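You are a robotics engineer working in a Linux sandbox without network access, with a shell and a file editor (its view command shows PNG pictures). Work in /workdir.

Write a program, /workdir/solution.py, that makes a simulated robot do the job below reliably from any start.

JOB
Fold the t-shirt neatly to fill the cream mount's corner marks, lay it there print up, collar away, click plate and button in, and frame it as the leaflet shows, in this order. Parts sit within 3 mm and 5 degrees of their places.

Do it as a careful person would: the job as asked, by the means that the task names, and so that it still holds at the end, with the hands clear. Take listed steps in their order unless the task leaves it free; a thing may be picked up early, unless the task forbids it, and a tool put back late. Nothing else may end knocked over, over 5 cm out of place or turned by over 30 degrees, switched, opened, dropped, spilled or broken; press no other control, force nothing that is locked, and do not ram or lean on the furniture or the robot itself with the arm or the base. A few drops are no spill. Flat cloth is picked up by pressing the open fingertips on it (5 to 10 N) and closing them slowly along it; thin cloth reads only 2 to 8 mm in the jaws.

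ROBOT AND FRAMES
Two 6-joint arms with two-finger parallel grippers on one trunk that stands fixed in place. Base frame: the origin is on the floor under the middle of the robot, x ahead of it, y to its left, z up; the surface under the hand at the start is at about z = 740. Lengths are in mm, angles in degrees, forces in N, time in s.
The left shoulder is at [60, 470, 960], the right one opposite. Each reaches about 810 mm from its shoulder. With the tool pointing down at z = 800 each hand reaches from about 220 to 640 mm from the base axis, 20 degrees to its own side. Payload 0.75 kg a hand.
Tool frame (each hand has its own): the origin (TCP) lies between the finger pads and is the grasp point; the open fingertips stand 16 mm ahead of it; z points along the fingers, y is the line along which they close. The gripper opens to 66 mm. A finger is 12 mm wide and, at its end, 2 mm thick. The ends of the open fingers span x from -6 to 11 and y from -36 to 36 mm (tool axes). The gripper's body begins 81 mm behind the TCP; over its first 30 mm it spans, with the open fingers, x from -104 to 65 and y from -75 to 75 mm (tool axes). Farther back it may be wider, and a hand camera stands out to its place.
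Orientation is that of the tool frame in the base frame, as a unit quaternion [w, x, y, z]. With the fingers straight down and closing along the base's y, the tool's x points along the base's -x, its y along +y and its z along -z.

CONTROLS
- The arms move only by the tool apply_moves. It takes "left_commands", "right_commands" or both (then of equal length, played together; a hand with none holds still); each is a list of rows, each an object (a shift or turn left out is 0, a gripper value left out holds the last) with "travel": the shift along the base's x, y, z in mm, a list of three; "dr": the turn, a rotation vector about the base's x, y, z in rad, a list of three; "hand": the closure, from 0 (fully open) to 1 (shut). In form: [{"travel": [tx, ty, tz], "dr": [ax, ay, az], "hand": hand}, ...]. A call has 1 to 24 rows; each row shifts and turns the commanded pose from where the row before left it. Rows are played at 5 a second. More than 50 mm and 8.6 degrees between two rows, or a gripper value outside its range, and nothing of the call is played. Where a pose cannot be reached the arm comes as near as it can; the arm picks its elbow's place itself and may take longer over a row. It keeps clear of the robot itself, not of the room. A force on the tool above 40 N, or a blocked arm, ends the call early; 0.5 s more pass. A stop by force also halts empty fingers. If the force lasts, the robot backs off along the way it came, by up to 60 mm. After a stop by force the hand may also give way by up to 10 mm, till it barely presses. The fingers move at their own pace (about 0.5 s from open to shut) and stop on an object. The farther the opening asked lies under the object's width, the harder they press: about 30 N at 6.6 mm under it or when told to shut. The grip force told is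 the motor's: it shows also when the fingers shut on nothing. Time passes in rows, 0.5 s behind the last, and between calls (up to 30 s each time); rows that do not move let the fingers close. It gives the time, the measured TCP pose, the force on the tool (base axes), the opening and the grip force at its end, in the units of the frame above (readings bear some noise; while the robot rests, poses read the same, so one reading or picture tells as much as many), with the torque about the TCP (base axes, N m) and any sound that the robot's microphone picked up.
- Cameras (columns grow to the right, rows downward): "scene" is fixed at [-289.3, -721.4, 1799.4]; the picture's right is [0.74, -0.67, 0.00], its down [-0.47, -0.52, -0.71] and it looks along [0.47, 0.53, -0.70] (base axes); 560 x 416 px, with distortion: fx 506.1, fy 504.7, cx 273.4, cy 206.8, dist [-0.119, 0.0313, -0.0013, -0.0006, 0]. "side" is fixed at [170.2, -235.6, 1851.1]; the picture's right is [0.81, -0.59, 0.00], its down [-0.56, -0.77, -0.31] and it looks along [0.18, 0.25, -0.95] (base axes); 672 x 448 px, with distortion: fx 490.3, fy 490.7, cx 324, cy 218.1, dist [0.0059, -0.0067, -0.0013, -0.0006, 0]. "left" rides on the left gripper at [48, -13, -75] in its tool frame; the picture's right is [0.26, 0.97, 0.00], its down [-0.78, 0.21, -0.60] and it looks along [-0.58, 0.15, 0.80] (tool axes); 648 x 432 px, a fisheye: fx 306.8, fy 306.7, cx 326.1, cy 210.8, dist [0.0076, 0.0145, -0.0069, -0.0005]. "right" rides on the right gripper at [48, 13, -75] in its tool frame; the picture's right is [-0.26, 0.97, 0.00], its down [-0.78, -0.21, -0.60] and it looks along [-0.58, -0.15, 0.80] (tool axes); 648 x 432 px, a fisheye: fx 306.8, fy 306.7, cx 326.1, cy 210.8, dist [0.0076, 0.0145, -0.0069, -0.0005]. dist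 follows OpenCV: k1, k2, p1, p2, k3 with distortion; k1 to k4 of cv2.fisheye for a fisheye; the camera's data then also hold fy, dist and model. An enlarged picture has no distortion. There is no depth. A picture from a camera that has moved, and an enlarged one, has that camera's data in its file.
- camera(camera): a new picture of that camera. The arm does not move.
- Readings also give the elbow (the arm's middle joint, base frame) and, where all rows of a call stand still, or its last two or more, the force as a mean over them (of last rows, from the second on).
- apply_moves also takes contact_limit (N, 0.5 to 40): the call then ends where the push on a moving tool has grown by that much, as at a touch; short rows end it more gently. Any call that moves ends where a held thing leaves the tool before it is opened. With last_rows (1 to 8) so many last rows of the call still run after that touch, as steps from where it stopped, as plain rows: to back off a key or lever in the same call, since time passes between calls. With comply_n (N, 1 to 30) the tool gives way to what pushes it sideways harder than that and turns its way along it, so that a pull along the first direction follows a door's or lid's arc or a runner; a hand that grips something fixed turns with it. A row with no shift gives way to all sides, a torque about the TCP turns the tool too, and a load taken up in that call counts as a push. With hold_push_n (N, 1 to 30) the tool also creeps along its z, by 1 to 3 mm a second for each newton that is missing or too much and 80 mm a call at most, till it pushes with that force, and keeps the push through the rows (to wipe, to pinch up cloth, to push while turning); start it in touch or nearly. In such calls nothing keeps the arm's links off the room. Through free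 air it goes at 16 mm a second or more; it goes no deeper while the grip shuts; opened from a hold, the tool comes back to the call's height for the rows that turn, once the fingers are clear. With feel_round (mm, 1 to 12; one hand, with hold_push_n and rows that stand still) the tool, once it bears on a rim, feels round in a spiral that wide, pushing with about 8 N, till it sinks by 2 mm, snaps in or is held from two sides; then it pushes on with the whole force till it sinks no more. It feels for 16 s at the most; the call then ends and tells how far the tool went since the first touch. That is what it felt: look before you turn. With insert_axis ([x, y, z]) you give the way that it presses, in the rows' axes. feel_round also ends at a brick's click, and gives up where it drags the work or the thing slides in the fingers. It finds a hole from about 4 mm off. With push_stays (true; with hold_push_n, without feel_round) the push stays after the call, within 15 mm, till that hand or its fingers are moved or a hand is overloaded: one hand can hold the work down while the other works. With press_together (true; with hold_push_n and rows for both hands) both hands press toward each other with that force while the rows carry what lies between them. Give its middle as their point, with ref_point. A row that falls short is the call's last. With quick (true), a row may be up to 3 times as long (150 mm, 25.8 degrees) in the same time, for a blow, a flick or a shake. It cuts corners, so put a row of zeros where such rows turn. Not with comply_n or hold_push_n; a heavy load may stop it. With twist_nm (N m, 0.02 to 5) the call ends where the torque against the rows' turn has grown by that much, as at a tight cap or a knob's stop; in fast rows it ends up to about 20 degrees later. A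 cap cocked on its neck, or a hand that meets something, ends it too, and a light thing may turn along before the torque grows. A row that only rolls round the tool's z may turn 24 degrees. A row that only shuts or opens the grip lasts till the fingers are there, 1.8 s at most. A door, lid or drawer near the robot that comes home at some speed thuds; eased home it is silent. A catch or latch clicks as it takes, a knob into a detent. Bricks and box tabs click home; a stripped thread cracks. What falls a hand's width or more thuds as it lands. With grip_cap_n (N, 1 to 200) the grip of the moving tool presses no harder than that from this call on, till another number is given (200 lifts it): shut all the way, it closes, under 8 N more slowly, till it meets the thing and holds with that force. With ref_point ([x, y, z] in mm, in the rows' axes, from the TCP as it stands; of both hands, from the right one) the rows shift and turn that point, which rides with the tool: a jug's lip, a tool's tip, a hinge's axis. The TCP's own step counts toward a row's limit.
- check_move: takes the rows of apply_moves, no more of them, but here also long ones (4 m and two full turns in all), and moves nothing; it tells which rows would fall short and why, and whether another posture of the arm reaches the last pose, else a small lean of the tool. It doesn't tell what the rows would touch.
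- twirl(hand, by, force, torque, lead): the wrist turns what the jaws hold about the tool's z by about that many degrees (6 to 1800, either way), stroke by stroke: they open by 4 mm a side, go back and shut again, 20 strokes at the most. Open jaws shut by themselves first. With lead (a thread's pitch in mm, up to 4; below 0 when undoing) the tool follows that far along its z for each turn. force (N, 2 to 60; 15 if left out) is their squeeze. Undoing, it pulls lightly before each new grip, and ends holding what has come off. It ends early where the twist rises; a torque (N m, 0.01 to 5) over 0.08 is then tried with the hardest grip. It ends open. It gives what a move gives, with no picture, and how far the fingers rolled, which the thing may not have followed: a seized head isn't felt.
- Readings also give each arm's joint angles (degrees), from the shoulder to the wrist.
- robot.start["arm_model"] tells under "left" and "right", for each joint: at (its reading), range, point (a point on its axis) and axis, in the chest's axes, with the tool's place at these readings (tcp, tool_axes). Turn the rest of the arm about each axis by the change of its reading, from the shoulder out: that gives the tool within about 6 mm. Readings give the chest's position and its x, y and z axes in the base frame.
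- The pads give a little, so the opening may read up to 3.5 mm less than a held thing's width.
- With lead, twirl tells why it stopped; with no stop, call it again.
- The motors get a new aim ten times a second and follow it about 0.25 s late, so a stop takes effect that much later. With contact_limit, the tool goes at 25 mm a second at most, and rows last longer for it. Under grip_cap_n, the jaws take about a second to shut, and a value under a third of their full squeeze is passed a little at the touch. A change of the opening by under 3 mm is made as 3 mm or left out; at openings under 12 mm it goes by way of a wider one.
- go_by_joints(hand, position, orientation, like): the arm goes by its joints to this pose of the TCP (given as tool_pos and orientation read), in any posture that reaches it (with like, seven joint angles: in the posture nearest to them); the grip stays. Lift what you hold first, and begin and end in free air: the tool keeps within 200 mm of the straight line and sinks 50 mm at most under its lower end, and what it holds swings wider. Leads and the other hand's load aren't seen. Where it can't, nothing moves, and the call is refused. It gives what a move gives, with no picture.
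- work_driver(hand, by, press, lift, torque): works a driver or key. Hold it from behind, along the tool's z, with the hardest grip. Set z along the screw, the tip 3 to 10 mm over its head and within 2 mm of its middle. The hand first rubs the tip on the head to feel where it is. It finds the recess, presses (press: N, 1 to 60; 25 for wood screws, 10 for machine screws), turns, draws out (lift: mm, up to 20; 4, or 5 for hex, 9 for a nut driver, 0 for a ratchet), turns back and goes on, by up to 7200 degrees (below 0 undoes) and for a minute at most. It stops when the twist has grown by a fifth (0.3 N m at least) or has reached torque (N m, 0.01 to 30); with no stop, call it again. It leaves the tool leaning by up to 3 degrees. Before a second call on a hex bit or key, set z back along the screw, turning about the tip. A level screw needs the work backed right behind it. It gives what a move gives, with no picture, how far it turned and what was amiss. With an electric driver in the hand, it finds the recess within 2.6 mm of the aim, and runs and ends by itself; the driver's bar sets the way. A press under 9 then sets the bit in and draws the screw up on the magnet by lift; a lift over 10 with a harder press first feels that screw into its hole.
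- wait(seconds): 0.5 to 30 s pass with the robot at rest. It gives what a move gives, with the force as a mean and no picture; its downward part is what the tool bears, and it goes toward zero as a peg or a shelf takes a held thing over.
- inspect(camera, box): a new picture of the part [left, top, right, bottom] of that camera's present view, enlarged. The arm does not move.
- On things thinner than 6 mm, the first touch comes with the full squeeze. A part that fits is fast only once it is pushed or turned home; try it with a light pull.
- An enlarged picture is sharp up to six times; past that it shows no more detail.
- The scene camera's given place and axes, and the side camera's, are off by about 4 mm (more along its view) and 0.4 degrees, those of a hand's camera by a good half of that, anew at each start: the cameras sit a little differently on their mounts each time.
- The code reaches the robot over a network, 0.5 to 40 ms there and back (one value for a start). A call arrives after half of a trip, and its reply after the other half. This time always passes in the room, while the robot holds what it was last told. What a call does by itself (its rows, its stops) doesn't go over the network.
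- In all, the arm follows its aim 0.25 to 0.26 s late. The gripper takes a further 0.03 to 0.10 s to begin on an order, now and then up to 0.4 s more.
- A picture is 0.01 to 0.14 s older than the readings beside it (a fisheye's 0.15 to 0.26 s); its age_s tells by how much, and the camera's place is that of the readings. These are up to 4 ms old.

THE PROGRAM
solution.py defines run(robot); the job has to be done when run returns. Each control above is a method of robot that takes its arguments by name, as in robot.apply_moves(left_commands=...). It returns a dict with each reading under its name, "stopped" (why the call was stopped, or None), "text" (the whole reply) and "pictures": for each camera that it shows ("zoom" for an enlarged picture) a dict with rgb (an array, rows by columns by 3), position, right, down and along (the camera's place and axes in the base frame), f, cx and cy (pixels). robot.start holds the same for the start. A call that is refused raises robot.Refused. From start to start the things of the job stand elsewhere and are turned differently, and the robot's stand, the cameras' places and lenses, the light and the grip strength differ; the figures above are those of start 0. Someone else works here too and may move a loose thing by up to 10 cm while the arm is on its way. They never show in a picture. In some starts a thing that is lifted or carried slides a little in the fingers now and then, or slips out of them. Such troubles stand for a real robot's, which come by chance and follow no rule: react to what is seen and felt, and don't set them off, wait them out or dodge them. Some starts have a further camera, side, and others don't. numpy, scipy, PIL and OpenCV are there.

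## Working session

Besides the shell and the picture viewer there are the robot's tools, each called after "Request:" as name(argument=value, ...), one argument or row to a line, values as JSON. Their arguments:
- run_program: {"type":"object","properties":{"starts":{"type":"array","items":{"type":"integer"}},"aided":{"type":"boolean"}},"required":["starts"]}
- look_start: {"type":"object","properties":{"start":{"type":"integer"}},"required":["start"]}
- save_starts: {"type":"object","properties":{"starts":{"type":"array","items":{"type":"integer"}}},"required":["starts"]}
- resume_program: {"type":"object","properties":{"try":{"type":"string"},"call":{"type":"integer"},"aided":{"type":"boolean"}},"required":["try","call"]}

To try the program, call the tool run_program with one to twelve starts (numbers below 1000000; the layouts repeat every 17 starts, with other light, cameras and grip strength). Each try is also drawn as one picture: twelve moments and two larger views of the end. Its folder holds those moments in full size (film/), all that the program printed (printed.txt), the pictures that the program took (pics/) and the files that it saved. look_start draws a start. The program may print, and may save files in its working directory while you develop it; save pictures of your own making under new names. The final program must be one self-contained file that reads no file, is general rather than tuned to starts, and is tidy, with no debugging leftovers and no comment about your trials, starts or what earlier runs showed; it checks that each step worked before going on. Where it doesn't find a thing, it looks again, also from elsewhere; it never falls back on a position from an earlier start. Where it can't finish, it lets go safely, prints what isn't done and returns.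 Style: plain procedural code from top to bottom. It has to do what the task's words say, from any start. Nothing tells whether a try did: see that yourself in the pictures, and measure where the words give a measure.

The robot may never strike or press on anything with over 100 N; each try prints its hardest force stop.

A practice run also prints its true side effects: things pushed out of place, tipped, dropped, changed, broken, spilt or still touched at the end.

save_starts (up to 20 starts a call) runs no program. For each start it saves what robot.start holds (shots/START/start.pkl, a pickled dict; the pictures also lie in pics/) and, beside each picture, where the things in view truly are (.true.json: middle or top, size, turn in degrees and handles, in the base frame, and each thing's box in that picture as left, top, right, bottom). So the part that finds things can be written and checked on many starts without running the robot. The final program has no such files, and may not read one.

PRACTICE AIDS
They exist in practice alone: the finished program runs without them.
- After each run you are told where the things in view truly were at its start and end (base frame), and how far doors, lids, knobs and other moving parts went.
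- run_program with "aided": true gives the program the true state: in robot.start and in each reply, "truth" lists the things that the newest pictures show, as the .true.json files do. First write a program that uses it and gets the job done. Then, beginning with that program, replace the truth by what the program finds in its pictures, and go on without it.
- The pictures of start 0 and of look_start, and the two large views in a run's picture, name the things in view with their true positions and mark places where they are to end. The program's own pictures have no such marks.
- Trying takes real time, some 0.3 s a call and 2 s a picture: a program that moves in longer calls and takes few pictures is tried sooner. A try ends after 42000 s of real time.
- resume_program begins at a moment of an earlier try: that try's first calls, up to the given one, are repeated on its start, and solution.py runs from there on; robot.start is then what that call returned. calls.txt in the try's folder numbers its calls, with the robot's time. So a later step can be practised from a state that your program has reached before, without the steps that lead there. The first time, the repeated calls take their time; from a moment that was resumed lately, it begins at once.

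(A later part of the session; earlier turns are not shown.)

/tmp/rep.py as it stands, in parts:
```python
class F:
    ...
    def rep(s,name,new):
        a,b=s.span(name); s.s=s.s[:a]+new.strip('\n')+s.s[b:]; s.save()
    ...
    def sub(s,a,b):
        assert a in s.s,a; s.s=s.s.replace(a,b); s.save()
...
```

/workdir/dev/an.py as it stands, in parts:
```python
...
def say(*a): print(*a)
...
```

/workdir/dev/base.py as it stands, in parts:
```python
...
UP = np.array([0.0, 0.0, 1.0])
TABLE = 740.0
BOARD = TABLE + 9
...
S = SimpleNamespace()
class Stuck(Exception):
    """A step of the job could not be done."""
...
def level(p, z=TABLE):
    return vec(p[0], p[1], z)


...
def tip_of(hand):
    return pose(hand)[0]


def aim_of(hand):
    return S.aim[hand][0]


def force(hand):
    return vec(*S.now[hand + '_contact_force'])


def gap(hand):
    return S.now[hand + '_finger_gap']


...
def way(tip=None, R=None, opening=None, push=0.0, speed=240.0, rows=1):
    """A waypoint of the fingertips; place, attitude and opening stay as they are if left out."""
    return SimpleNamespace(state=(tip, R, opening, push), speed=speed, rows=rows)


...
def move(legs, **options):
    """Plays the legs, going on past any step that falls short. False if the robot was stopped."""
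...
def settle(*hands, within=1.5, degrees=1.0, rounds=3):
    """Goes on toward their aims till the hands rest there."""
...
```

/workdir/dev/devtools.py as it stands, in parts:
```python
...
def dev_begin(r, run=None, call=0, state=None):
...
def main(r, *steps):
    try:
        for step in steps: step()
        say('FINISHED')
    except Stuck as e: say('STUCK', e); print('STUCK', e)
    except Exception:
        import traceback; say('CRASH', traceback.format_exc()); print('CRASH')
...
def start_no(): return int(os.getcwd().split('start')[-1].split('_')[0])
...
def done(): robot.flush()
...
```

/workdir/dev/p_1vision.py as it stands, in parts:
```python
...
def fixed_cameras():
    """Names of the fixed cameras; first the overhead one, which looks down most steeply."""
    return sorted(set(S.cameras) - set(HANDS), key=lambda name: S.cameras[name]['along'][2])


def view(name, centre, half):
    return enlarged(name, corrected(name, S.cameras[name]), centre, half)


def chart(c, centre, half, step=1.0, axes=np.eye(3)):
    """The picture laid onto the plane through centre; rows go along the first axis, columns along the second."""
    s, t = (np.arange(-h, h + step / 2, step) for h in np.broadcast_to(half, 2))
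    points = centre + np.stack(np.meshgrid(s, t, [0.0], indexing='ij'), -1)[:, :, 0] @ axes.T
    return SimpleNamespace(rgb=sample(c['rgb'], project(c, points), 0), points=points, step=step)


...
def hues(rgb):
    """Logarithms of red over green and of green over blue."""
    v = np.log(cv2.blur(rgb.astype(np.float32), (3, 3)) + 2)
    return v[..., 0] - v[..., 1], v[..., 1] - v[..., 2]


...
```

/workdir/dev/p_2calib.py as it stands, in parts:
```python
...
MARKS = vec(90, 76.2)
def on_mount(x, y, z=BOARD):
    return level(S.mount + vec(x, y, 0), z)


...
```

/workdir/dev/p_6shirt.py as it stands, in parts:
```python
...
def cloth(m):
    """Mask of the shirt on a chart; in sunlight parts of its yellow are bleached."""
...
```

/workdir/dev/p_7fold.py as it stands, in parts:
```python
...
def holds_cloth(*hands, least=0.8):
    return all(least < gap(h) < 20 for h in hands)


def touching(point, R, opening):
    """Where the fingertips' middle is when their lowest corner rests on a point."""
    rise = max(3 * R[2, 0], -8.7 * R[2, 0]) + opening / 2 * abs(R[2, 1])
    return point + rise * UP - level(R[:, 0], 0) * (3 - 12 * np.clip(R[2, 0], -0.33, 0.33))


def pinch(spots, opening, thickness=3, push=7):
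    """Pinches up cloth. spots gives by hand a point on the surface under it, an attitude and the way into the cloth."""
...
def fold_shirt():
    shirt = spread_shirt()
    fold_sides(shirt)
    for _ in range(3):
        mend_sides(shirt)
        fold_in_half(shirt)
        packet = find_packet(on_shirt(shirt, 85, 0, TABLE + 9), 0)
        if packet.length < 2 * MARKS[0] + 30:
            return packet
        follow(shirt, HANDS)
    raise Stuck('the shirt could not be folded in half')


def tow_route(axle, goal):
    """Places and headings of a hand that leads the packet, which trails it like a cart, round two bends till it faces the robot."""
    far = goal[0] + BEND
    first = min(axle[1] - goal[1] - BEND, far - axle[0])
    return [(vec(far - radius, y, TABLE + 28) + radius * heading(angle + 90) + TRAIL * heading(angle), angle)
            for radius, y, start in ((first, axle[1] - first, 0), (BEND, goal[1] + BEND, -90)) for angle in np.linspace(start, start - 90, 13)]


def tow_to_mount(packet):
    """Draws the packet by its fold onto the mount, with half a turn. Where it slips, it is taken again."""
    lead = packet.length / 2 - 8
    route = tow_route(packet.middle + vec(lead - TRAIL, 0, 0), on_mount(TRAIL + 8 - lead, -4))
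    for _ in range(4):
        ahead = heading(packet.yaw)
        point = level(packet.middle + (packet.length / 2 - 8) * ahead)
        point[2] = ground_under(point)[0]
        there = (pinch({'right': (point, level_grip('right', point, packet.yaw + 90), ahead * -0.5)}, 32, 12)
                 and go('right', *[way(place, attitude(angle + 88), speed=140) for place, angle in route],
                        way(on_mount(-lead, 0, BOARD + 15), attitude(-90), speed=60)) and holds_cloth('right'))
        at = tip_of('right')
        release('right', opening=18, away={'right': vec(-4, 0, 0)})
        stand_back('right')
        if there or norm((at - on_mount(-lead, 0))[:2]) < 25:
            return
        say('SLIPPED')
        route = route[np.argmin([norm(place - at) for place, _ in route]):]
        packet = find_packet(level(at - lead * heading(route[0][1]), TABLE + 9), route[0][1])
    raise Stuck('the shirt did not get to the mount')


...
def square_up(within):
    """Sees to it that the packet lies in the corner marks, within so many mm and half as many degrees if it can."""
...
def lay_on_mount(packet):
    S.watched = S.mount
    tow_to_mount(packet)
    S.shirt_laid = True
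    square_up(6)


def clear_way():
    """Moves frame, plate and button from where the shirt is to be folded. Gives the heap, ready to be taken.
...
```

```bash
cd /workdir && cat dev/p_3things.py dev/p_5frame.py
```

```text
# ---------------------------------------------------------------- finding things

FRAME, FRAME_WALL, FRAME_HEIGHT = vec(150.5, 110.5), 13.6, 48.0
FRAME_TOP = TABLE + FRAME_HEIGHT
LABEL, BUTTON_RADIUS, PART_HEIGHT, PEG = vec(30, 8), 12.0, 10.0, 7.0
PART_TOP = TABLE + PEG + PART_HEIGHT
BUTTON_STANCES = ((0, 12.0), (32, 10.2), (93, 12.2), (180, 5.0))
LYING, HELD = vec(8, 8, 0.1, 0.001, 0.001, 0.05), vec(8, 8, 8, 0.05, 0.05, 0.05)


def spot_frame(c, centre, half):
    """Rough pose of the frame as it lies on the table, or None."""
    def bands(q):
        off = abs(off_box(FRAME)(q) + FRAME_WALL / 2)
        return (1, off < 6), (-1, abs(off - 14) < 5)

    top, foot = (chart(c, level(centre, z), half, 4.0) for z in (FRAME_TOP - 3, TABLE + 3))
    match = best_match(top, white(top.rgb) & white(foot.rgb), bands, 200, 3)
    return SimpleNamespace(top=level(match.middle, FRAME_TOP), R=match.R) if match.score > 0.3 else None


def sight_frame(guess, camera=None):
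    """The frame's pose, refined on its outline against the table, or None. One camera will do if it lies level on the table."""
    pictures, spreads = ([view(camera, guess.top, 215)], LYING) if camera else (two_views(guess.top, 215), HELD)
    views = []
    for c in pictures:
        m = chart(c, guess.top - 24 * UP, FRAME + 80, 0.7, about_up(angle_of(guess.R[:, 0])))
        lit = cv2.erode((m.rgb.max(-1) > 45).astype(np.uint8), disc(7))
        table = closed(opened(green(m.rgb), 3), 3)
        edge = table ^ np.roll(table, 1, 0) | table ^ np.roll(table, 1, 1)
        eye, line = c['position'], m.points[edge & (lit > 0)][::4]
        beside_mount = [off_box(MOUNT)(eye + (line - eye) * (z - eye[2]) / (line[:, 2:] - eye[2]) - S.mount) > 2.5 for z in (TABLE, BOARD)]
        views.append((eye, line[np.all(beside_mount, 0)]))
    fit = fit_solid(views, off_box(FRAME), FRAME_HEIGHT, guess.top, guess.R, spreads, 0.5)
    return fit if (fit.misses < 1.2).sum() > 110 * len(views) else None


def lying_frame(camera, guess):
    """The frame's pose where it lies, or None. Over the mount it may lie askew."""
    over_mount = abs(guess.top - S.mount)[1] < MOUNT[1] + abs(guess.R[1, :2]) @ FRAME
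    return sight_frame(guess, None if over_mount else camera)


def find_frame(near=None):
    for name in 2 * fixed_cameras():
        found = near and lying_frame(name, near)
        if not found:
            guess = spot_frame(picture(name), on_mount(-20, 300), (260, 620))
            found = guess and lying_frame(name, guess)
        if found:
            return found
    raise Stuck('the frame was not found')


def spot_button(c, centre, half, step=1.0):
    """Outline of the blue button, or None."""
    m = chart(c, centre, half, step)
    lines = [line for line in outlines(m, opened(closed(blue(m.rgb), 3 / step), 8 / step))
             if max(200, 1.1 * np.linalg.norm(line - line.mean(0), axis=1).max() ** 2) < area(line) < 1000]
    return min(lines, key=lambda line: norm(line.mean(0) - centre), default=None)


def spot_label(c, centre, half, step=1.0):
    """Outline of the plate's bright label within its dark rim, or None."""
    m = chart(c, centre, half, step)
    red = m.rgb[..., 0]
    brightest, coloured = cv2.dilate(red, disc(max(3 / step, 7))), ~green(m.rgb) & (red > 55)
    for share in (0.6, 0.75, 0.85, 0.45):
        for line in outlines(m, coloured & (red > share * brightest)):
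            if 450 < area(line) < 1150:
                box = box_round(line)
                width, length = sorted((box.length, box.width))
                if abs(length - 2 * LABEL[0]) < 6 and 9 < width < 19 and area(line) > 0.8 * length * width:
                    return line
    return None


def spot_flank(c, centre, half, step=1.0):
    """Corners of the dark band that the plate shows when it lies on its side or back, with label or pegs by it; or None."""
    def bands(q):
        s, d = abs(q[..., 0]), abs(q[..., 1])
        return (1, (s < 31) & (d < 4.5)), (-1, (abs(s - 42) < 4) & (d < 5)), (-0.7, (s < 31) & (abs(d - 22) < 4))

    m = chart(c, centre, half, max(step, 0.8))
    match = best_match(m, dark(m.rgb), bands, 48, 4)
    coloured = sum(hues(chart(c, match.middle, (28, 16), 0.4, match.R).rgb)) > 0.35
    return match.middle + mirrored(vec([-32, 5], [32, 5])) @ match.R[:, :2].T if match.score > 0.8 and coloured.mean() > 0.008 else None


def peg_side(c, middle, yaw):
    """The way that the brown pegs point from a plate that lies on its side."""
    def brown(side):
        spots = [chart(c, middle + about_up(yaw) @ vec(s, 10 * side, -8), 5, 0.3, about_up(yaw)) for s in (-20, 20, -7, 7)]
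        return np.dot([hues(m.rgb)[0].mean() for m in spots], (1, 1, -1, -1))

    say('pegs', brown(1), brown(-1))
    return max((1, -1), key=brown) * heading(yaw + 90)


def sight_pegs_up(c, middle, yaw):
    """Pose of a plate that lies on its back, where its pegs show against its dark underside; or None."""
    m = chart(c, middle - 5 * UP, (40, 24), 0.3, about_up(yaw))
    pegs = [line.mean(0) for line in outlines(m, opened((hues(m.rgb)[0] > 0.22) | ~dark(m.rgb) & ~green(m.rgb), 7)) if 6 < area(line) < 60]
    pegs = [peg for peg in pegs if dark(chart(c, peg, 6, 0.3, about_up(yaw)).rgb).mean() > 0.6]
    if len(pegs) != 2 or abs(norm(pegs[0] - pegs[1]) - 40) > 5:
        return None
    return SimpleNamespace(top=np.mean(pegs, 0) - 15 * UP, R=attitude(angle_of(pegs[0] - pegs[1])))


def long_way(line):
    box = box_round(line)
    return box.middle, box.yaw + 90 * (box.width > box.length)


def sight_plate(c, line):
    """Pose of the plate's top from its label's outline, its first axis the way that the words run."""
    middle, yaw = long_way(line)
    fit = min((fit_solid([(c['position'], line[::3])], off_box(LABEL), 0, middle, about_up(yaw) @ turn([roll, 0, 0]),
                         vec(5, 5, 5, 0.4, 0.1, 0.2), 0.2) for roll in (-0.5, 0, 0.5)),
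              key=lambda each: np.minimum(each.misses, 0.5).mean())
    s, t = np.arange(-21, 21.1, 0.25), np.arange(-1.5, 1.6, 0.25)
    shade = sample(c['rgb'][..., 0].astype(np.float32),
                   project(c, fit.top + s[:, None, None] * fit.R[:, 0] + t[:, None] * fit.R[:, 1]), 0).mean(1)
    first_gap, last_gap = (shade[abs(s - at) < 0.9].mean() / shade[abs(abs(s - at) - 2.8) < 1.3].mean() for at in (-17, 17))
    if last_gap > first_gap:
        fit.R = fit.R @ about_up(180)
    say('words', round(abs(first_gap - last_gap), 2))
    return fit


def tangent_planes(c, line, ways):
    """Outward normals of the planes through the camera that touch an outline from some directions."""
    rays = line - c['position']
    ahead = unit(rays.mean(0))
    ways = ways - np.outer(np.dot(ways, ahead), ahead)
    normals = ways - np.outer((rays / (rays @ ahead)[:, None] @ ways.T).max(0), ahead)
    return normals / np.linalg.norm(normals, axis=1, keepdims=True)


def fit_button(c, normals, middle, R, spreads):
    """The button with these axes, its disc shifted from middle so as to touch the planes best.

    Its cost tells how badly it fits, and whether the brown peg shows where it should.
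    """
    slope = normals @ R[:, 2]
    extent = (BUTTON_RADIUS - 1) * np.sqrt(1 - np.minimum(slope ** 2, 1)) + (PART_HEIGHT / 2 - 1) * abs(slope) + 1
    off = wanted = normals @ (c['position'] - middle) - extent
    for tolerance in (30, 2, 1, 0.5, 0.25, 0.25, 0.25):
        weighted = normals.T * 12 / len(off) / (tolerance ** 2 + off ** 2) * max(tolerance / 0.25, 1) ** 2
        shift = np.linalg.solve(weighted @ normals + np.diag(spreads ** -2.0), weighted @ wanted)
        off = wanted - normals @ shift
    cost = 6 * np.log1p((off / 0.25) ** 2).mean() + norm(shift / spreads) ** 2 / 2
    peg = middle + shift - 9.5 * R[:, 2]
    if unit(c['position'] - peg) @ R[:, 2] < 0.25:
        cost += 2 if np.median(hues(chart(c, peg, 1.2, 0.3, square_to(c['position'], peg)).rgb)[0]) < 0.13 else -2
    return SimpleNamespace(top=middle + shift + PART_HEIGHT / 2 * R[:, 2], R=R, cost=cost)


def ground_under(p):
    """Height of what a part rests on at a place, and how well that is known."""
    off = abs(p - S.mount)[:2]
    if S.shirt_laid and (off < MARKS + 3).all():
        return BOARD + 12, 8
    return (BOARD if (off < MOUNT).all() else TABLE), (4 if abs(max(off - MOUNT)) < 12 else 1.5)


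def sight_button(c, line):
    """Pose of a button that stands on its peg, has tipped, stands on its rim or lies upside down."""
    normals = tangent_planes(c, line, [heading(angle) for angle in range(0, 360, 6)])
    ray, (ground, spread) = line.mean(0) - c['position'], ground_under(line.mean(0))
    fits = [fit_button(c, normals, c['position'] + ray * (ground + height - c['position'][2]) / ray[2],
                       about_up(yaw) @ turn([0, np.radians(tilt), 0]), vec(20, 20, spread))
            for tilt, height in BUTTON_STANCES for yaw in range(0, 360 if tilt % 180 else 1, 10)]
    best = min(fits[1:], key=lambda each: each.cost)
    say('costs', round(fits[0].cost, 2), round(best.cost, 2))
    return best if best.cost < 0.7 * fits[0].cost - 0.2 else fits[0]


def middle_of(part):
    return part.top - PART_HEIGHT / 2 * part.R[:, 2]


def tilt_of(thing):
    return float(np.degrees(np.arccos(np.clip(thing.R[2, 2], -1, 1))))


def find_hole(c, place):
    """The peg hole near where it is expected, or None."""
    m = chart(c, place, 11, 0.2)
    red = m.rgb[..., 0]
    dots = [line.mean(0) for line in outlines(m, red < 0.55 * np.percentile(red, 70))
            if 9 < area(line) < 30 and np.ptp(line, axis=0).max() < 7]
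    return min(dots, key=lambda dot: norm(dot - place), default=None)


# ---------------------------------------------------------------- the frame

def frame_grip(hand, frame):
    """Where and how to grip a long wall, so that the hand faces ahead once that wall is on its own side."""
    sides = [sign * frame.R[:, 1] for sign in (1, -1)]
    out = min(sides, key=lambda side: abs(norm((frame.top + FRAME[1] * side - shoulder(hand))[:2]) - 400) - 300 * SIDE[hand] * side[1])
    return frame.top + (FRAME[1] - FRAME_WALL / 2) * out - 22 * UP, attitude(angle_of(out) - 90 * SIDE[hand]), out


def holds_frame(hand):
    return abs(gap(hand) - FRAME_WALL) < 4


def take_frame(hand, frame):
    """Grips the frame by a long wall. Gives its pose in the hand, its second axis toward that wall; or None."""
    tip, R, out = frame_grip(hand, frame)
    go(hand, way(level(aim_of(hand), max(aim_of(hand)[2], 870))), way(tip + 70 * UP, R, 44),
       way(tip + 35 * UP, opening=30 if norm((tip - S.mount)[:2]) < 160 else 44))
    settle(hand, within=2.5, degrees=1.5)
    if norm(frame_grip(hand, find_frame(frame))[0] - tip) > 8:
        return None
    if not (go(hand, way(tip, speed=60), way(), way(opening=0, rows=3), way()) and holds_frame(hand)):
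        return None
    frame = find_frame(frame)
    say('frame', hand, frame.top, round(angle_of(frame.R[:, 0]), 1), round(tilt_of(frame), 1))
    if frame.R[:, 1] @ out < 0:
        frame.R = frame.R @ about_up(180)
    return hold_of(hand, frame)


def square_for(hand):
    """The frame's axes with its long walls along x and the held one on the hand's own side."""
    return about_up(90 - 90 * SIDE[hand])


def carry_frame(hand, hold, middle, lift):
    """Carries the held frame to above a place and turns it square. False if that went wrong."""
    now = carried(hand, hold)
    first = angle_of(now.R[:, 0])
    last = nearest(angle_of(square_for(hand)[:, 0]), first, 360)
    ways = [way(*bring(hold, level(now.top, FRAME_TOP + lift), about_up(first)), speed=120)]
    for s in np.linspace(0, 1, 3 + int(abs(last - first) / 12))[1:]:
        top = level(now.top + s * (2 - s) * (middle - now.top), FRAME_TOP + lift)
        ways.append(way(*bring(hold, top, about_up(first + s * s * (last - first))), speed=150))
    return go(hand, *ways, way()) and holds_frame(hand)


def leave_frame(hand):
    go(hand, way(), way(opening=max(S.opening[hand], 26), rows=2), way(), way(aim_of(hand) + 30 * UP, speed=80))
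    stand_back(hand)


def shift_frame(frame, middle):
    """Moves the frame to another place on the table with the left hand."""
    hold = take_frame('left', frame)
    if hold:
        carry_frame('left', hold, middle, 22)
        now = carried('left', hold)
        if holds_frame('left'):
            tip, R = bring(hold, level(now.top, FRAME_TOP), about_up(angle_of(now.R[:, 0])))
            go('left', way(tip + 10 * UP, R, speed=150), way(tip - 2 * UP, speed=50))
    leave_frame('left')


def frame_beyond(y):
    """Sees to it that the frame lies to the left of a line, as far as the table has room."""
    for _ in range(5):
        frame = find_frame()
        if frame.top[1] - abs(frame.R[1, :2]) @ FRAME > min(y, S.mount[1] + 595):
            return
        shift_frame(frame, vec(S.mount[0] - 30, min(y + 155, S.mount[1] + 715), 0))
    raise Stuck('the frame could not be moved out of the way')


def lower_frame(hold):
    """Lines the held frame up with the mount by sight and lets it down round it, feeling about if it catches."""
    def at(lift, shift=0 * UP, **options):
        return way(*bring(hold, on_mount(0, 0, FRAME_TOP + lift) + shift, square_for('right')), **options)

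    for lift in (50, 30, 16):
        go('right', at(lift, speed=80))
        settle('right', within=1, degrees=0.4)
        if not holds_frame('right'):
            return
        seen = sight_frame(carried('right', hold))
        say('air', lift, seen and (seen.top - S.mount, seen.top - carried('right', hold).top, np.degrees(rotvec(seen.R @ square_for('right').T))))
        hold = hold_of('right', seen) if seen else hold
    go('right', at(14, speed=80))
    settle('right', within=0.7, degrees=0.3, rounds=5)
    go('right', at(-2, speed=30), way())
    for radius in (2.5, 5):
        say('down', carried('right', hold).top - S.mount, np.degrees(rotvec(carried('right', hold).R @ square_for('right').T)))
        if carried('right', hold).top[2] < FRAME_TOP + 3.5:
            break
        go('right', *[at(1, radius * heading(angle), rows=2) for angle in range(0, 361, 45)], at(-2, rows=2), way())


def frame_sits(frame):
    say('sits', frame.top - S.mount, round(tilt_of(frame), 1), round(nearest(angle_of(frame.R[:, 0]), 0), 1))
    return norm((frame.top - S.mount)[:2]) < 4.5 and frame.top[2] < FRAME_TOP + 3.2 and abs(nearest(angle_of(frame.R[:, 0]), 0)) < 3


def set_frame():
    """Sets the frame round the mount; the left hand brings it within the right one's reach first."""
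    relay, near = vec(min(S.mount[0] - 10, 490), max(S.mount[1] + 235, 0), 0), None
    for _ in range(9):
        frame = find_frame(near)
        if frame_sits(frame):
            return
        near = None
        if norm((frame_grip('right', frame)[0] - shoulder('right'))[:2]) > 600:
            shift_frame(frame, relay)
            continue
        hold = take_frame('right', frame)
        if hold and carry_frame('right', hold, S.mount, 68):
            lower_frame(hold)
            near = SimpleNamespace(top=on_mount(0, 0, FRAME_TOP), R=np.eye(3))
        leave_frame('right')
    raise Stuck('the frame does not sit round the mount')
```

```bash
cd /workdir && cat dev/p_4parts.py
```

```text
# ---------------------------------------------------------------- plate and button

HOLES = {'plate': [(-119, 20), (-119, -20)], 'button': [(119, 0)]}
PARKING = {'plate': [(-40, -255), (-10, -340)], 'button': [(40, -180), (30, -290)]}
WIDTH = {'plate': 20.0, 'button': 24.0}
SPOT = {'plate': spot_label, 'button': spot_button}
CARRY = PART_TOP + 30
PAD_MIDDLE = 3.5
YAWS = sorted(range(-150, 151, 15), key=abs)


def hold_of(hand, thing):
    """A thing's pose as it rides with the hand."""
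    tip, R = pose(hand)
    return SimpleNamespace(top=(thing.top - tip) @ R, R=R.T @ thing.R)


def bring(hold, top, R):
    """Fingertips and attitude that give the held thing this pose."""
    Q = R @ hold.R.T
    return top - Q @ hold.top, Q


def carried(hand, hold):
    tip, R = pose(hand)
    return SimpleNamespace(top=tip + R @ hold.top, R=R @ hold.R)


def handiest(tip, attitudes):
    """The first of some attitudes in which the right hand reaches a point, or the nearest that it can do."""
    return within_reach('right', tip, max(attitudes, key=lambda R: min(spare_reach('right', tip, R), 14)))


def leaning(yaw, lean):
    return attitude(yaw, lean * heading(yaw))


def seat(name):
    """Where the part's top is when it sits in its holes."""
    return on_mount(*np.mean(HOLES[name], 0), BOARD + PART_HEIGHT)


def at_seat(name, part):
    off = part.top - seat(name)
    return norm(off[:2]) < 8 and -7 < off[2] < {'plate': 4.5, 'button': 2.5}[name] and tilt_of(part) < 14


def parking(name):
    """Where the part's top is when it stands on the table to the right of the mount, clear of the other one."""
    others = [place for other, place in S.seen.items() if other != name]
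    return max((on_mount(x, y, PART_TOP) for x, y in PARKING[name]), key=lambda p: min([75] + [norm(p - each) for each in others]))


def look_for(spot):
    """Outline of a part on or round the mount, or None. After the fixed cameras the right hand's looks too."""
    centres = [on_mount(-20, y, PART_TOP) for y in (-180, 200, 500)]
    for camera in fixed_cameras():
        for centre in centres:
            line = spot(view(camera, centre, 220), centre, 220)
            if line is not None:
                return line
    for centre in centres[:2]:
        outward = bearing('right', centre)
        go('right', way(level(centre - 50 * heading(outward), 980), attitude(outward), 66), way())
        line = spot(picture('right'), centre, 220)
        if line is not None:
            return line
    stand_back('right')
    return None


def close_look(spot, near):
    """An enlarged picture of a part by the right hand's camera and the part's outline in it, or None."""
    c = picture('right')
    line = spot(c, near, 130, 0.6)
    if line is None:
        return None
    near = box_round(line).middle
    c = enlarged('right', c, near, 42)
    line = spot(c, near, 42, 0.25)
    return None if line is None else (c, line)


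def sight_part(name, near):
    """Pose of a part that lies under the right hand, or None. Close over the mount, only the button's far rim shows well."""
    seen = close_look(SPOT[name], near)
    if seen is None or name == 'plate':
        return seen and sight_plate(*seen)
    c, line = seen
    far = [heading(angle) for angle in angle_of(seat(name) - c['position']) + np.arange(-90, 91, 6)]
    part = fit_button(c, tangent_planes(c, line, far), seat(name) - PART_HEIGHT / 2 * UP, np.eye(3), vec(20, 20, 12))
    return part if at_seat(name, part) and part.cost < 2 else sight_button(c, line)


def sight_held(name, hold):
    """The part's pose in the right hand, measured anew if it shows. The pads square the plate and hide the button's sides."""
    if name == 'plate':
        across = vec(0, np.sign(hold.R[1, 1]), 0)
        lengthwise = unit(hold.R[:, 0] * (1, 0, 1))
        hold = SimpleNamespace(top=hold.top, R=np.c_[lengthwise, across, np.cross(lengthwise, across)])
    guess = carried('right', hold)
    seen = close_look(SPOT[name], guess.top)
    if seen is None:
        return hold
    c, line = seen
    if name == 'plate':
        part = fit_solid([(c['position'], line[::3])], off_box(LABEL), 0, guess.top, guess.R, np.repeat([5, 0.1], 3), 0.2)
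    else:
        ends = [pose('right')[1] @ heading(angle) for angle in np.r_[-40:41:5, 140:221:5]]
        part = fit_button(c, tangent_planes(c, line, ends), middle_of(guess), guess.R, vec(9, 9, 1.5))
    say('held', name, hold.top, hold_of('right', part).top, np.degrees(rotvec(hold_of('right', part).R @ hold.R.T)), true_part(name, part))
    return hold_of('right', part) if norm(part.top - guess.top) < 15 else hold


def sight_from_side(hold):
    """How the button has turned between the right hand's fingers, seen by the left hand's camera too. None if it is lost."""
    place = level(parking('button'), CARRY - 6)
    toward = bearing('left', place)
    stand = shoulder('left') + 540 * heading(toward)
    if not carry_part('button', place, attitude(toward)):
        return None
    go('left', way(level(stand, 710 + 0.45 * norm((place - stand)[:2])), leaning(toward, 12), 66), way())
    middle, R = middle_of(carried('right', hold)), pose('right')[1]
    views = []
    for hand, span, spreads in (('left', 65, vec(6, 6, 6)), ('right', 40, vec(9, 9, 3))):
        c = picture(hand)
        axes = square_to(c['position'], middle)
        c = enlarged(hand, c, middle, 32, axes)
        m = chart(c, middle, 30, 0.2, axes)
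        lines = outlines(m, opened(closed(blue(m.rgb), 5), 15))
        ahead = unit(np.cross(R[:, 1], axes[:, 2]))
        ways = [turn(np.radians(angle) * axes[:, 2]) @ ahead * sign for angle in range(-span, span + 1, 5) for sign in (1, -1)]
        views += [(c, tangent_planes(c, line, ways), spreads) for line in lines[:1]]
    stand_back('left')
    if len(views) < 2:
        return hold
    fits = [[fit_button(c, normals, middle, R @ attitude() @ turn([0, angle, 0]), spreads) for c, normals, spreads in views]
            for angle in np.radians(np.arange(-180, 180, 1.5))]
    side, above = min(fits, key=lambda each: each[0].cost + each[1].cost / 2)
    say('side', round(turned_by(hold)), round(turned_by(hold_of('right', above))), 'cost %.1f %.1f' % (side.cost, above.cost), side.top - above.top, hold_of('right', above).top, round(tilt_of(above)), true_part('button', above))
    return hold_of('right', above)


def turned_by(hold):
    """How far the hand has to lean forward to hold the button upright."""
    return angle_of(-hold.R[::-2, 2])


def grip_on(name, part):
    """Fingertips and attitude for a grip across the part, deeper on one that has tipped and leaning the way it has to come back."""
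    outward, yaw, tilt = bearing('right', part.top), angle_of(np.cross(part.R[:, 1], UP)), tilt_of(part)
    tip = middle_of(part) - (7.5 if 20 < tilt < 140 else 3.5) * UP
    if name == 'plate':
        R = handiest(tip, [attitude(nearest(yaw, outward), -np.clip(tilt - 8, 0, 30) * unit(level(part.R[:, 2], 0)))])
    else:
        lean = max(11 - 0.8 * tilt, -36 if norm(part.top - parking(name)) < 50 else -15)
        turns = [(outward + each, 1) for each in YAWS] if tilt < 20 or tilt > 140 else [(yaw, 1), (yaw + 180, -1)]
        R = handiest(tip, [leaning(each, sign * share * lean) for share in (1, 0.6, 0.3) for each, sign in turns
                           if abs(nearest(each, outward, 360) - outward) < 160])
    return tip - PAD_MIDDLE * R[:, 0], R


def holds_part(name):
    return abs(gap('right') - WIDTH[name] + 1) < 3.5


def hover(tip, R):
    go('right', way(level(aim_of('right'), max(aim_of('right')[2], 820))), way(tip - 70 * R[:, 2], R, 46), way())


def hover_over(name, line):
    """Brings the right hand over a part's outline, following the part if it is moved. Gives its pose, or None."""
    top, yaw = long_way(line)
    part = SimpleNamespace(top=top, R=about_up(yaw))
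    for _ in range(12):
        tip, R = grip_on(name, part)
        hover(tip, R)
        before, part = part, sight_part(name, part.top)
        if part is None:
            return None
        S.seen[name] = part.top
        say('part', name, part.top - S.mount, round(tilt_of(part)), round(angle_of(np.cross(part.R[:, 1], UP))), true_part(name, part))
        may_roll = name == 'button' and 20 < tilt_of(part) < 140
        if norm(part.top - before.top) < (1.6 if may_roll else 20) and np.degrees(norm(rotvec(grip_on(name, part)[1] @ R.T))) < 35:
            break
    return part


def tip_plate_over(middle, over, R):
    """One finger pushes the plate from its side over onto its pegs."""
    beside = middle + 12 * over - PAD_MIDDLE * R[:, 0] + 22 * (over @ R[:, 1]) * R[2, 1] * UP
    go('right', way(beside + 15 * UP, opening=50))
    settle('right')
    go('right', way(beside - 10 * UP, speed=60), way(), way(beside + 22 * over, speed=25))


def turn_plate_over(plate):
    """Takes the plate that lies on its back to its parking place, and there turns it end over end till it tips onto its pegs."""
    place = level(parking('plate'), TABLE + 2)
    yaw = bearing('right', place) + 70
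    if take_part('plate', plate) and carry_part('plate', place + 15 * UP, attitude(yaw)):
        settle('right')
        go('right', way(place, speed=30), way())
        far_end = level(tip_of('right') - (PAD_MIDDLE + 32) * heading(yaw), TABLE + 5)
        grip, R = 57 * heading(yaw) - 2 * UP, leaning(yaw, -37)
        go('right', way(opening=40, rows=3), way(place + 25 * UP), way(far_end + grip + 22 * UP, R))
        settle('right')
        go('right', way(far_end + grip, speed=45), way(), way(opening=0), way(rows=4))
        if holds_part('plate'):
            go('right', *[way(far_end + 10 * UP + Q @ R.T @ grip, Q) for Q in (leaning(yaw, lean) for lean in np.linspace(-37, 72, 8))])
            settle('right', degrees=1.5)
            go('right', way(aim_of('right') - 12 * UP, speed=30), way())
            say('turned', tip_of('right') - aim_of('right'), round(tilt_of(SimpleNamespace(R=-pose('right')[1]))), gap('right'))
    leave_part('plate')


def right_plate(middle):
    """If the plate lies on its side or back under the right hand, turns it onto its pegs."""
    for again in (False, True):
        seen = close_look(spot_flank, level(middle, ground_under(middle)[0] + WIDTH['plate']))
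        if seen is None:
            return
        middle, yaw = long_way(seen[1])
        R = within_reach('right', middle, attitude(nearest(yaw, bearing('right', middle))))
        if not again:
            hover(middle, R)
    plate = sight_pegs_up(seen[0], middle, yaw)
    if plate:
        turn_plate_over(plate)
    else:
        tip_plate_over(middle, peg_side(seen[0], middle, yaw), R)


def rake_in(line):
    """Draws a part that lies too far out for a good grip toward the right shoulder, by its farthest end."""
    outward = heading(bearing('right', line.mean(0)))
    end = level(0.8 * line[np.argmax(line @ outward)] + 0.2 * line.mean(0), TABLE + 6)
    R = within_reach('right', end + 14 * outward, attitude(angle_of(outward)))
    hover(end + 20 * UP, R)
    go('right', way(end + 14 * outward + 25 * UP, opening=10), way(end + 14 * outward, speed=50), way(end - 60 * outward, speed=50))


def find_part(name):
    """Brings the right hand over a part that is fit to be taken. Gives its pose, or None if it is not to be seen."""
    for _ in range(8):
        line = look_for(SPOT[name])
        if line is None and name == 'plate':
            line = look_for(spot_flank)
        if line is None:
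            break
        if norm((line.mean(0) - shoulder('right'))[:2]) > 672:
            say('RAKE')
            rake_in(line)
        else:
            part = hover_over(name, line)
            if part:
                return part
            if name == 'plate':
                right_plate(line.mean(0))
        stand_back('right')
    return None


def take_part(name, part):
    """Picks a part up with the right hand. Gives its pose in the hand, or None."""
    tip, R = grip_on(name, part)
    go('right', way(tip - 48 * R[:, 2], R, WIDTH[name] + 13))
    home_in('right', tip - 19 * R[:, 2], R, 1.0)
    go('right', way(aim_of('right') + 19 * R[:, 2], speed=45), way())
    say('down', (tip_of('right') - tip) @ R, tip_of('right')[2].round(1), np.degrees(R[:2, 2]))
    go('right', way(opening=0), way(rows=4))
    hold = hold_of('right', part)
    if holds_part(name):
        go('right', way(aim_of('right') + 12 * UP, speed=40), way(level(aim_of('right'), CARRY), speed=100), way())
    if holds_part(name):
        return sight_from_side(hold) if name == 'button' else sight_held(name, hold)
    say('MISSED', gap('right'))
    go('right', way(opening=45), way(aim_of('right') + 60 * UP))
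    return None


def standing(name, hold, place, yaw):
    """Fingertips and attitude that stand the held part at a place, or turn it as far upright as the hand can lean."""
    if name == 'plate':
        R = within_reach('right', place, about_up(yaw) @ hold.R.T)
    else:
        R = handiest(place, [leaning(bearing('right', place) + each, np.clip(turned_by(hold), -36, 40)) for each in YAWS])
    axis = R @ hold.R[:, 2]
    below = max(WIDTH[name] / 2 * norm(axis[:2]) + PART_HEIGHT / 2 * abs(axis[2]), (PART_HEIGHT / 2 + PEG) * axis[2])
    return place + (below - PART_HEIGHT - PEG) * UP - R @ middle_of(hold), R


def carry_part(name, tip, R):
    """Carries the held part over to a pose, round the shirt or above it. False if it is lost on the way."""
    height = max(CARRY, tip[2]) + 14 * (aim_of('right')[1] > S.mount[1] + 150)
    return go('right', way(level(aim_of('right'), height)), way(level(tip, height), R), way(tip), way()) and holds_part(name)


def leave_part(name):
    go('right', way(opening=WIDTH[name] + 2), way(opening=WIDTH[name] + 11, rows=2), way(),
       way(aim_of('right') + 14 * UP, speed=60), way(aim_of('right') + 48 * UP, speed=120), way(opening=40))


def put_down(name, hold):
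    """Stands the held part on the table, to the right of the mount."""
    place = parking(name)
    tip, R = standing(name, hold, place, bearing('right', place) + 180 * (hold.R[0, 0] > 0))
    if carry_part(name, tip + 15 * UP, R):
        home_in('right', tip + 4 * UP, R, 2)
        go('right', way(aim_of('right') - 6 * UP, speed=15), way(rows=2))
        say('stood', (tip_of('right') - tip), np.degrees(R[:2, 2]))
    leave_part(name)


def park_part(name):
    """Sees to it that a part stands upright, out of the shirt's way. False if it is not to be seen."""
    for _ in range(9):
        part = find_part(name)
        x, y, _ = part.top - S.mount if part else (0, 0, 0)
        clear = part and (tilt_of(part) < 15 or name == 'plate') and (y < -170 or y < -108 and x < -90)
        hold = part and not clear and take_part(name, part)
        if hold:
            put_down(name, hold)
        elif holds_part(name):
            leave_part(name)
        stand_back('right')
        if clear or not part:
            return bool(part)
    raise Stuck('the %s could not be put aside' % name)


def peck(tip, R):
    """Presses the held part lightly down at a place. Gives the height that the fingertips come to."""
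    home_in('right', tip + 3.5 * UP, R)
    at = tip_of('right')
    go('right', way(aim_of('right') - 3.5 * UP, speed=18), way(aim_of('right') - 9 * UP, push=2, rows=3), way(push=2))
    say('try', (at - S.goal)[:2], tip_of('right') - S.goal, S.clicks)
    return tip_of('right')[2]


def well_held(name, hold):
    """Whether the part's pegs point along the fingers and stand out far enough for setting it in."""
    return abs(hold.R[1, 2]) < 0.14 and -14 < turned_by(hold) < 32 and hold.top[2] > -12.5


def set_in(name, hold):
    """Feels the held part's pegs into their holes and leaves it there. False if they did not go in."""
    place = seat(name) + PEG * UP
    for _ in range(2):
        tip, R = standing(name, hold, place, -90)
        hole = max((on_mount(*each) for each in HOLES[name]), key=lambda each: each @ R[:, 0])
        if not carry_part(name, tip + level(hole - place - 41 * R[:, 0], 24 if S.shirt_laid else 10), R):
            return False
        hold, seen = sight_held(name, hold), find_hole(picture('right'), hole)
        say('hole', None if seen is None else (seen - hole)[:2], np.degrees(R[:2, 2]))
        tip, R = standing(name, hold, place if seen is None else place + seen - hole, -90)
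        S.goal = tip.copy()
        go('right', way(tip + 20 * UP, R))
        heights = [peck(tip + vec(0, 7, 0), R)]
        for radius, count in ((0, 1), (1.4, 6), (2.7, 12)):
            for angle in np.arange(count) * 360 / count:
                board = np.median(heights[-3:])
                heights.append(peck(level(tip, board + 0.5) + radius * heading(angle), R))
                if not holds_part(name):
                    return False
                if heights[-1] < board - 2.9:
                    go('right', way(tip_of('right')))
                    leave_part(name)
                    return True
    return False


def sits_in(name):
    """Where the part's top is, if the right hand's camera shows it upright in its holes; else None."""
    place = seat(name)
    part = sight_part(name, place)
    say('placed', name, part and (part.top - place, round(tilt_of(part), 1), round(angle_of(part.R[:, 0]), 1), round(getattr(part, 'cost', 0), 1), true_part(name, part)))
    return level(part.top, place[2]) if part and at_seat(name, part) else None


def press_home(top, clicks):
    """Presses on a part with the shut fingertips, harder each time, till it has clicked."""
    R = S.aim['right'][1]
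    tip = top - PAD_MIDDLE * level(R[:, 0], 0)
    for push in (17, 23, 29):
        go('right', way(tip + 16 * UP, opening=0))
        home_in('right', tip + 6 * UP, R, 1.5)
        go('right', way(aim_of('right') - 6 * UP, speed=30), way(push=push, rows=5), way(push=push, rows=3), way(rows=2))
        say('pressed', push, tip_of('right') - tip, S.clicks - clicks)
        if S.clicks > clicks:
            break
    go('right', way(tip + 20 * UP, speed=100), way(tip + 45 * UP, opening=40), way())


def click_in(name):
    for _ in range(10):
        clicks, part = S.clicks, find_part(name)
        hold = part and take_part(name, part)
        top = sits_in(name) if hold and well_held(name, hold) and set_in(name, hold) else None
        if top is not None:
            press_home(top, clicks)
            if S.clicks > clicks and sits_in(name) is not None:
                return stand_back('right')
        elif hold and holds_part(name):
            put_down(name, hold)
        stand_back('right')
    raise Stuck('the %s did not click in' % name)
```

```bash
cd /workdir && cp -r dev old/dev11 && python3 - <<'EOF'
exec(open('/workdir/tools/rep.py').read())
f=F('p_7fold.py')
f.rep('pinch','''def pinch(spots, opening, thickness=3, push=7, drift=0):
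    """Pinches up cloth. spots gives by hand a point on the surface under it, an attitude and the way into the cloth.

    With a drift that way, the outer finger does most of the closing.
    """
    for attempt in range(3):
        def tips(width, rise, **options):
            return {h: way(touching(point + (4 * attempt + drift * (width == 0)) * inward, R, width) + rise * UP, R, width, **options)
                    for h, (point, R, inward) in spots.items()}

        move([tips(opening, 30 if attempt else 90), tips(opening, thickness + 12)])
        settle(*spots, within=2.5, degrees=1.5, rounds=2)
        move([tips(opening, thickness / 2, rows=2), tips(opening, thickness / 2, push=push - 1, rows=2),
              tips(0, thickness / 3, push=push, rows=4), tips(0, thickness / 3, push=push - 1, rows=2)])
        say('pinch', [(h, aim_of(h), tip_of(h) - aim_of(h), round(force(h)[2]), gap(h)) for h in spots])
        move([{h: way(tip_of(h) + 16 * UP + (10 - drift / 2) * inward, rows=2) for h, (_, _, inward) in spots.items()}])
        spots = {h: spot for h, spot in spots.items() if not holds_cloth(h, least=min(thickness / 4, 1.8))}
        if not spots:
            return True
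        push += 2
    return False
''')
f.sub("y, TABLE + 28) + radius","y, TABLE + 45) + radius")
f.sub("point = level(packet.middle + (packet.length / 2 - 8) * ahead)","point = level(packet.middle + (packet.length / 2 - 1) * ahead)")
f.sub("packet.yaw + 90), ahead * -0.5)}, 32, 12)","packet.yaw + 90), -ahead)}, 36, 12, drift=12)")
f.sub("""    square_up(6)
""","""    square_up(6)
    if not shows_print():
        raise Stuck('the shirt does not lie print up')
""")
f=F('p_6shirt.py')
f.sub('''    return packet
''','''    return packet


def shows_print():
    """Whether the white and blue of the print show between the mount's corner marks."""
    charts = (chart(view(name, S.mount, 130), on_mount(0, 0, BOARD + 25), MARKS - 10) for name in fixed_cameras())
    return any((hues(m.rgb)[1] < 0.03).sum() > 120 for m in charts)
''')
EOF
cat tools/rep.py; grep -n "drift\|shows_print\|TABLE + 45" dev/p_*.py; cat dev/an.py | head -80
```

```text
class F:
    def __init__(s,p): s.p='/workdir/dev/'+p; s.s=open(s.p).read()
    def span(s,name):
        a=s.s.index('\ndef %s('%name)+1; b=s.s.find('\n\n\n',a); return a,(len(s.s)-1 if b<0 else b)
    def rep(s,name,new):
        a,b=s.span(name); s.s=s.s[:a]+new.strip('\n')+s.s[b:]; s.save()
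    def cut(s,name):
        a,b=s.span(name); s.s=s.s[:a-3]+s.s[b:]; s.save()
    def sub(s,a,b):
        assert a in s.s,a; s.s=s.s.replace(a,b); s.save()
    def save(s): open(s.p,'w').write(s.s)
dev/p_6shirt.py:156:def shows_print():
dev/p_7fold.py:30:def pinch(spots, opening, thickness=3, push=7, drift=0):
dev/p_7fold.py:33:    With a drift that way, the outer finger does most of the closing.
dev/p_7fold.py:37:            return {h: way(touching(point + (4 * attempt + drift * (width == 0)) * inward, R, width) + rise * UP, R, width, **options)
dev/p_7fold.py:45:        move([{h: way(tip_of(h) + 16 * UP + (10 - drift / 2) * inward, rows=2) for h, (_, _, inward) in spots.items()}])
dev/p_7fold.py:267:    return [(vec(far - radius, y, TABLE + 45) + radius * heading(angle + 90) + TRAIL * heading(angle), angle)
dev/p_7fold.py:279:        there = (pinch({'right': (point, level_grip('right', point, packet.yaw + 90), -ahead)}, 36, 12, drift=12)
dev/p_7fold.py:328:    if not shows_print():
import sys, pickle, glob, os, json, numpy as np, cv2
sys.path[:0]=['/workdir/dev','/workdir/tools']
np.set_printoptions(precision=1, suppress=True, linewidth=200)
from mont import mont
for f in ['/workdir/dev/base.py']+sorted(glob.glob('/workdir/dev/p_*.py')): exec(compile(open(f).read(),f,'exec'))
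def shot(run,n):
    d=pickle.load(open(f'/workdir/runs/{run}/shots/{n}.pkl','rb'))
    c=d['cam']; c['rgb']=np.ascontiguousarray(cv2.imdecode(c['rgb'],1)[:,:,::-1]); c['_now']=d['now']; c['_name']=d['name']; c['_zoom']=d['zoom']; c['_truth']=d['truth']
    if 'S' in d:
        vars(S).update(d['S']); S.now=d['now']
        if 'tint' not in d['S']: S.tint=tints(run)
        if run.startswith('030'): recal(run)
        c=corrected(d['name'],c)
    return c
def ortho_(c,x0,x1,y0,y1,z,res=1.0):
    X,Y=np.meshgrid(np.arange(x1,x0,-res),np.arange(y1,y0,-res),indexing='ij')
    uv=project(c,np.stack([X,Y,X*0+z],-1)).astype(np.float32)
    return cv2.remap(c['rgb'],uv[...,0],uv[...,1],cv2.INTER_LINEAR)
def bgr(a): return np.ascontiguousarray(a[:,:,::-1])
def truth_of(s):
    th={}
    for f in glob.glob(f'/workdir/shots/{s%17}/pics/*.true.json'):
        for t in json.load(open(f))['things']: th[t['name'].split()[-1]]=t
    return th
def say(*a): print(*a)
def edges(shirt): return [[round(side_edge(shirt, s, side)) for s in (15, 100, 180, 255, 310)] for side in (1, -1)]
def grid(im,x1,y1,res,step=50,col=(255,0,0)):
    im=im.copy()
    for x in range(int(x1//step)*step,int(x1-im.shape[0]*res),-step):
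        r=int((x1-x)/res); cv2.line(im,(0,r),(8,r),col,1); cv2.putText(im,str(x),(9,r+4),0,.35,col,1)
    for y in range(int(y1//step)*step,int(y1-im.shape[1]*res),-step):
        c=int((y1-y)/res); cv2.line(im,(c,im.shape[0]-8),(c,im.shape[0]),col,1); cv2.putText(im,str(y),(c-10,im.shape[0]-11),0,.35,col,1)
    return im
def named(run,pat):
    return [int(os.path.basename(f).split('_')[1]) for f in sorted(glob.glob(f'/workdir/runs/{run}/v_*{pat}*.png'))]
def runs_of(n): return [os.path.basename(d) for d in sorted(glob.glob('/workdir/runs/%03d_*'%n),key=lambda d:int(d.split('start')[1]))]

def recal(run):
    s,S.mount=pickle.load(open(f'/workdir/runs/{run}/sight.pkl','rb')); S.arm_error={h:np.zeros(9) for h in HANDS}; S.lens_error={}; S.sent={}; S.aim={}; S.push={}; S.reading={}; S.sense={h:np.zeros(6) for h in HANDS}
    solve_errors([(n,int(p is not None),np.c_[E,np.eye(len(x),3)*(p is not None)] if n in HANDS else E,x-(0 if len(x)==6 else vec(0,0,1.2)),C) for n,p,E,x,C in s])
def named_shot(run,pat): return shot(run,named(run,pat)[0])
def named(run,pat):
    return [int(os.path.basename(f).split('_')[1].split('.')[0]) for f in sorted(glob.glob(f'/workdir/runs/{run}/v_*_{pat}.png'))]
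def plan_view(c,x0,x1,y0,y1,res,z=745,label=''):
    im=cv2.resize(bgr(ortho_(c,x0,x1,y0,y1,z,res/2)),None,fx=.5,fy=.5,interpolation=cv2.INTER_AREA)
    im=grid(im,x1,y1,res,200 if res>2.5 else 100 if res>1 else 50); cv2.putText(im,label,(40,14),0,.45,(0,0,255),1,cv2.LINE_AA); return im
def angles(hand, p, R):
    e, w, spare = posture(hand, p, R); az = bearing(hand, w); o = heading(az)
    up = np.degrees(np.arctan2((e - shoulder(hand)) @ o, (e - shoulder(hand))[2])); fore = np.arctan2((w - e) @ o, (w - e)[2])
    roll, pitch, spin = Rotation.from_matrix((about_up(az) @ turn([0, fore, 0])).T @ R).as_euler('ZYZ', degrees=True)
    return vec(az, up - ELBOW_SET, np.degrees(fore) - up + ELBOW_SET, roll, pitch, spin)
COL=[(200,0,0),(0,0,220),(0,150,0),(200,0,200),(0,160,200),(200,160,0),(0,0,0),(120,120,120),(90,0,120),(0,90,255),(120,60,0),(0,200,120)]
def scatter(x,y,c,xr=None,yr=None,title='',w=260,h=220):
    xr=xr or (min(x),max(x)+1e-9); yr=yr or (min(y),max(y)+1e-9); im=np.full((h,w,3),255,np.uint8)
    X=lambda v:int(5+(v-xr[0])/(xr[1]-xr[0])*(w-10)); Y=lambda v:int(h-5-(v-yr[0])/(yr[1]-yr[0])*(h-10))
    for v in np.arange(np.ceil(yr[0]),yr[1]+.01,max(1,round((yr[1]-yr[0])/6))): cv2.line(im,(0,Y(v)),(w,Y(v)),(220,220,220)); cv2.putText(im,'%g'%v,(0,Y(v)),0,.3,(0,0,0))
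    cv2.line(im,(X(0),0),(X(0),h),(220,220,220))
    for a,b,k in zip(x,y,c): cv2.circle(im,(X(a),Y(b)),1,COL[int(k)%12],-1)
    cv2.putText(im,'%s x %.0f..%.0f'%(title,*xr),(25,12),0,.4,(0,0,0)); cv2.rectangle(im,(0,0),(w-1,h-1),(0,0,0)); return im

_T={}
def start_cam(run,name):
    f=f'/workdir/runs/{run}/pics/000_{name}.png'; c=json.load(open(f[:-4]+'.json')); c={k:(np.array(v) if isinstance(v,list) else v) for k,v in c.items()}; c['rgb']=bgr(cv2.imread(f)); return c
def tints(run):
    if run not in _T: _T[run]={n:tint_of(start_cam(run,n)) for n in ('side','scene','left','right')}
    return _T[run]
MT={0:(410,-247),1:(510,-248),2:(510,-348),3:(460,-198),4:(510,-448),5:(460,-298),6:(460,-298),7:(460,-298),8:(460,-498),9:(510,-248),10:(510,-248),11:(510,-248),12:(460,-198),13:(460,-298),14:(560,-398),15:(460,-298),16:(510,-248)}
def named(run,pat):
    return sorted(int(os.path.basename(f).split('_')[1].split('.')[0]) for p in (pat,pat+'2') for f in glob.glob(f'/workdir/runs/{run}/v_*_{p}.png'))
```

```bash
cd /workdir && cat > dev/full_mix.txt <<'EOF'
job = run
_find_laid = find_laid
def find_laid():
    shirt = _find_laid()
    if start_no() % 4 == 1 and not hasattr(S, 'forced'): S.forced = True; shirt.misses = shirt.misses * 0 + 20; say('FORCED')
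    return shirt
def run(r):
    global begin
    if start_no() % 3 == 0: r.start['pictures'].pop('side', None)
    dev_begin(r); begin=lambda g: None
    main(r,lambda: job(robot)); done()
EOF
tools/b < dev/full_mix.txt
```

```text
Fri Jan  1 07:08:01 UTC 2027
```

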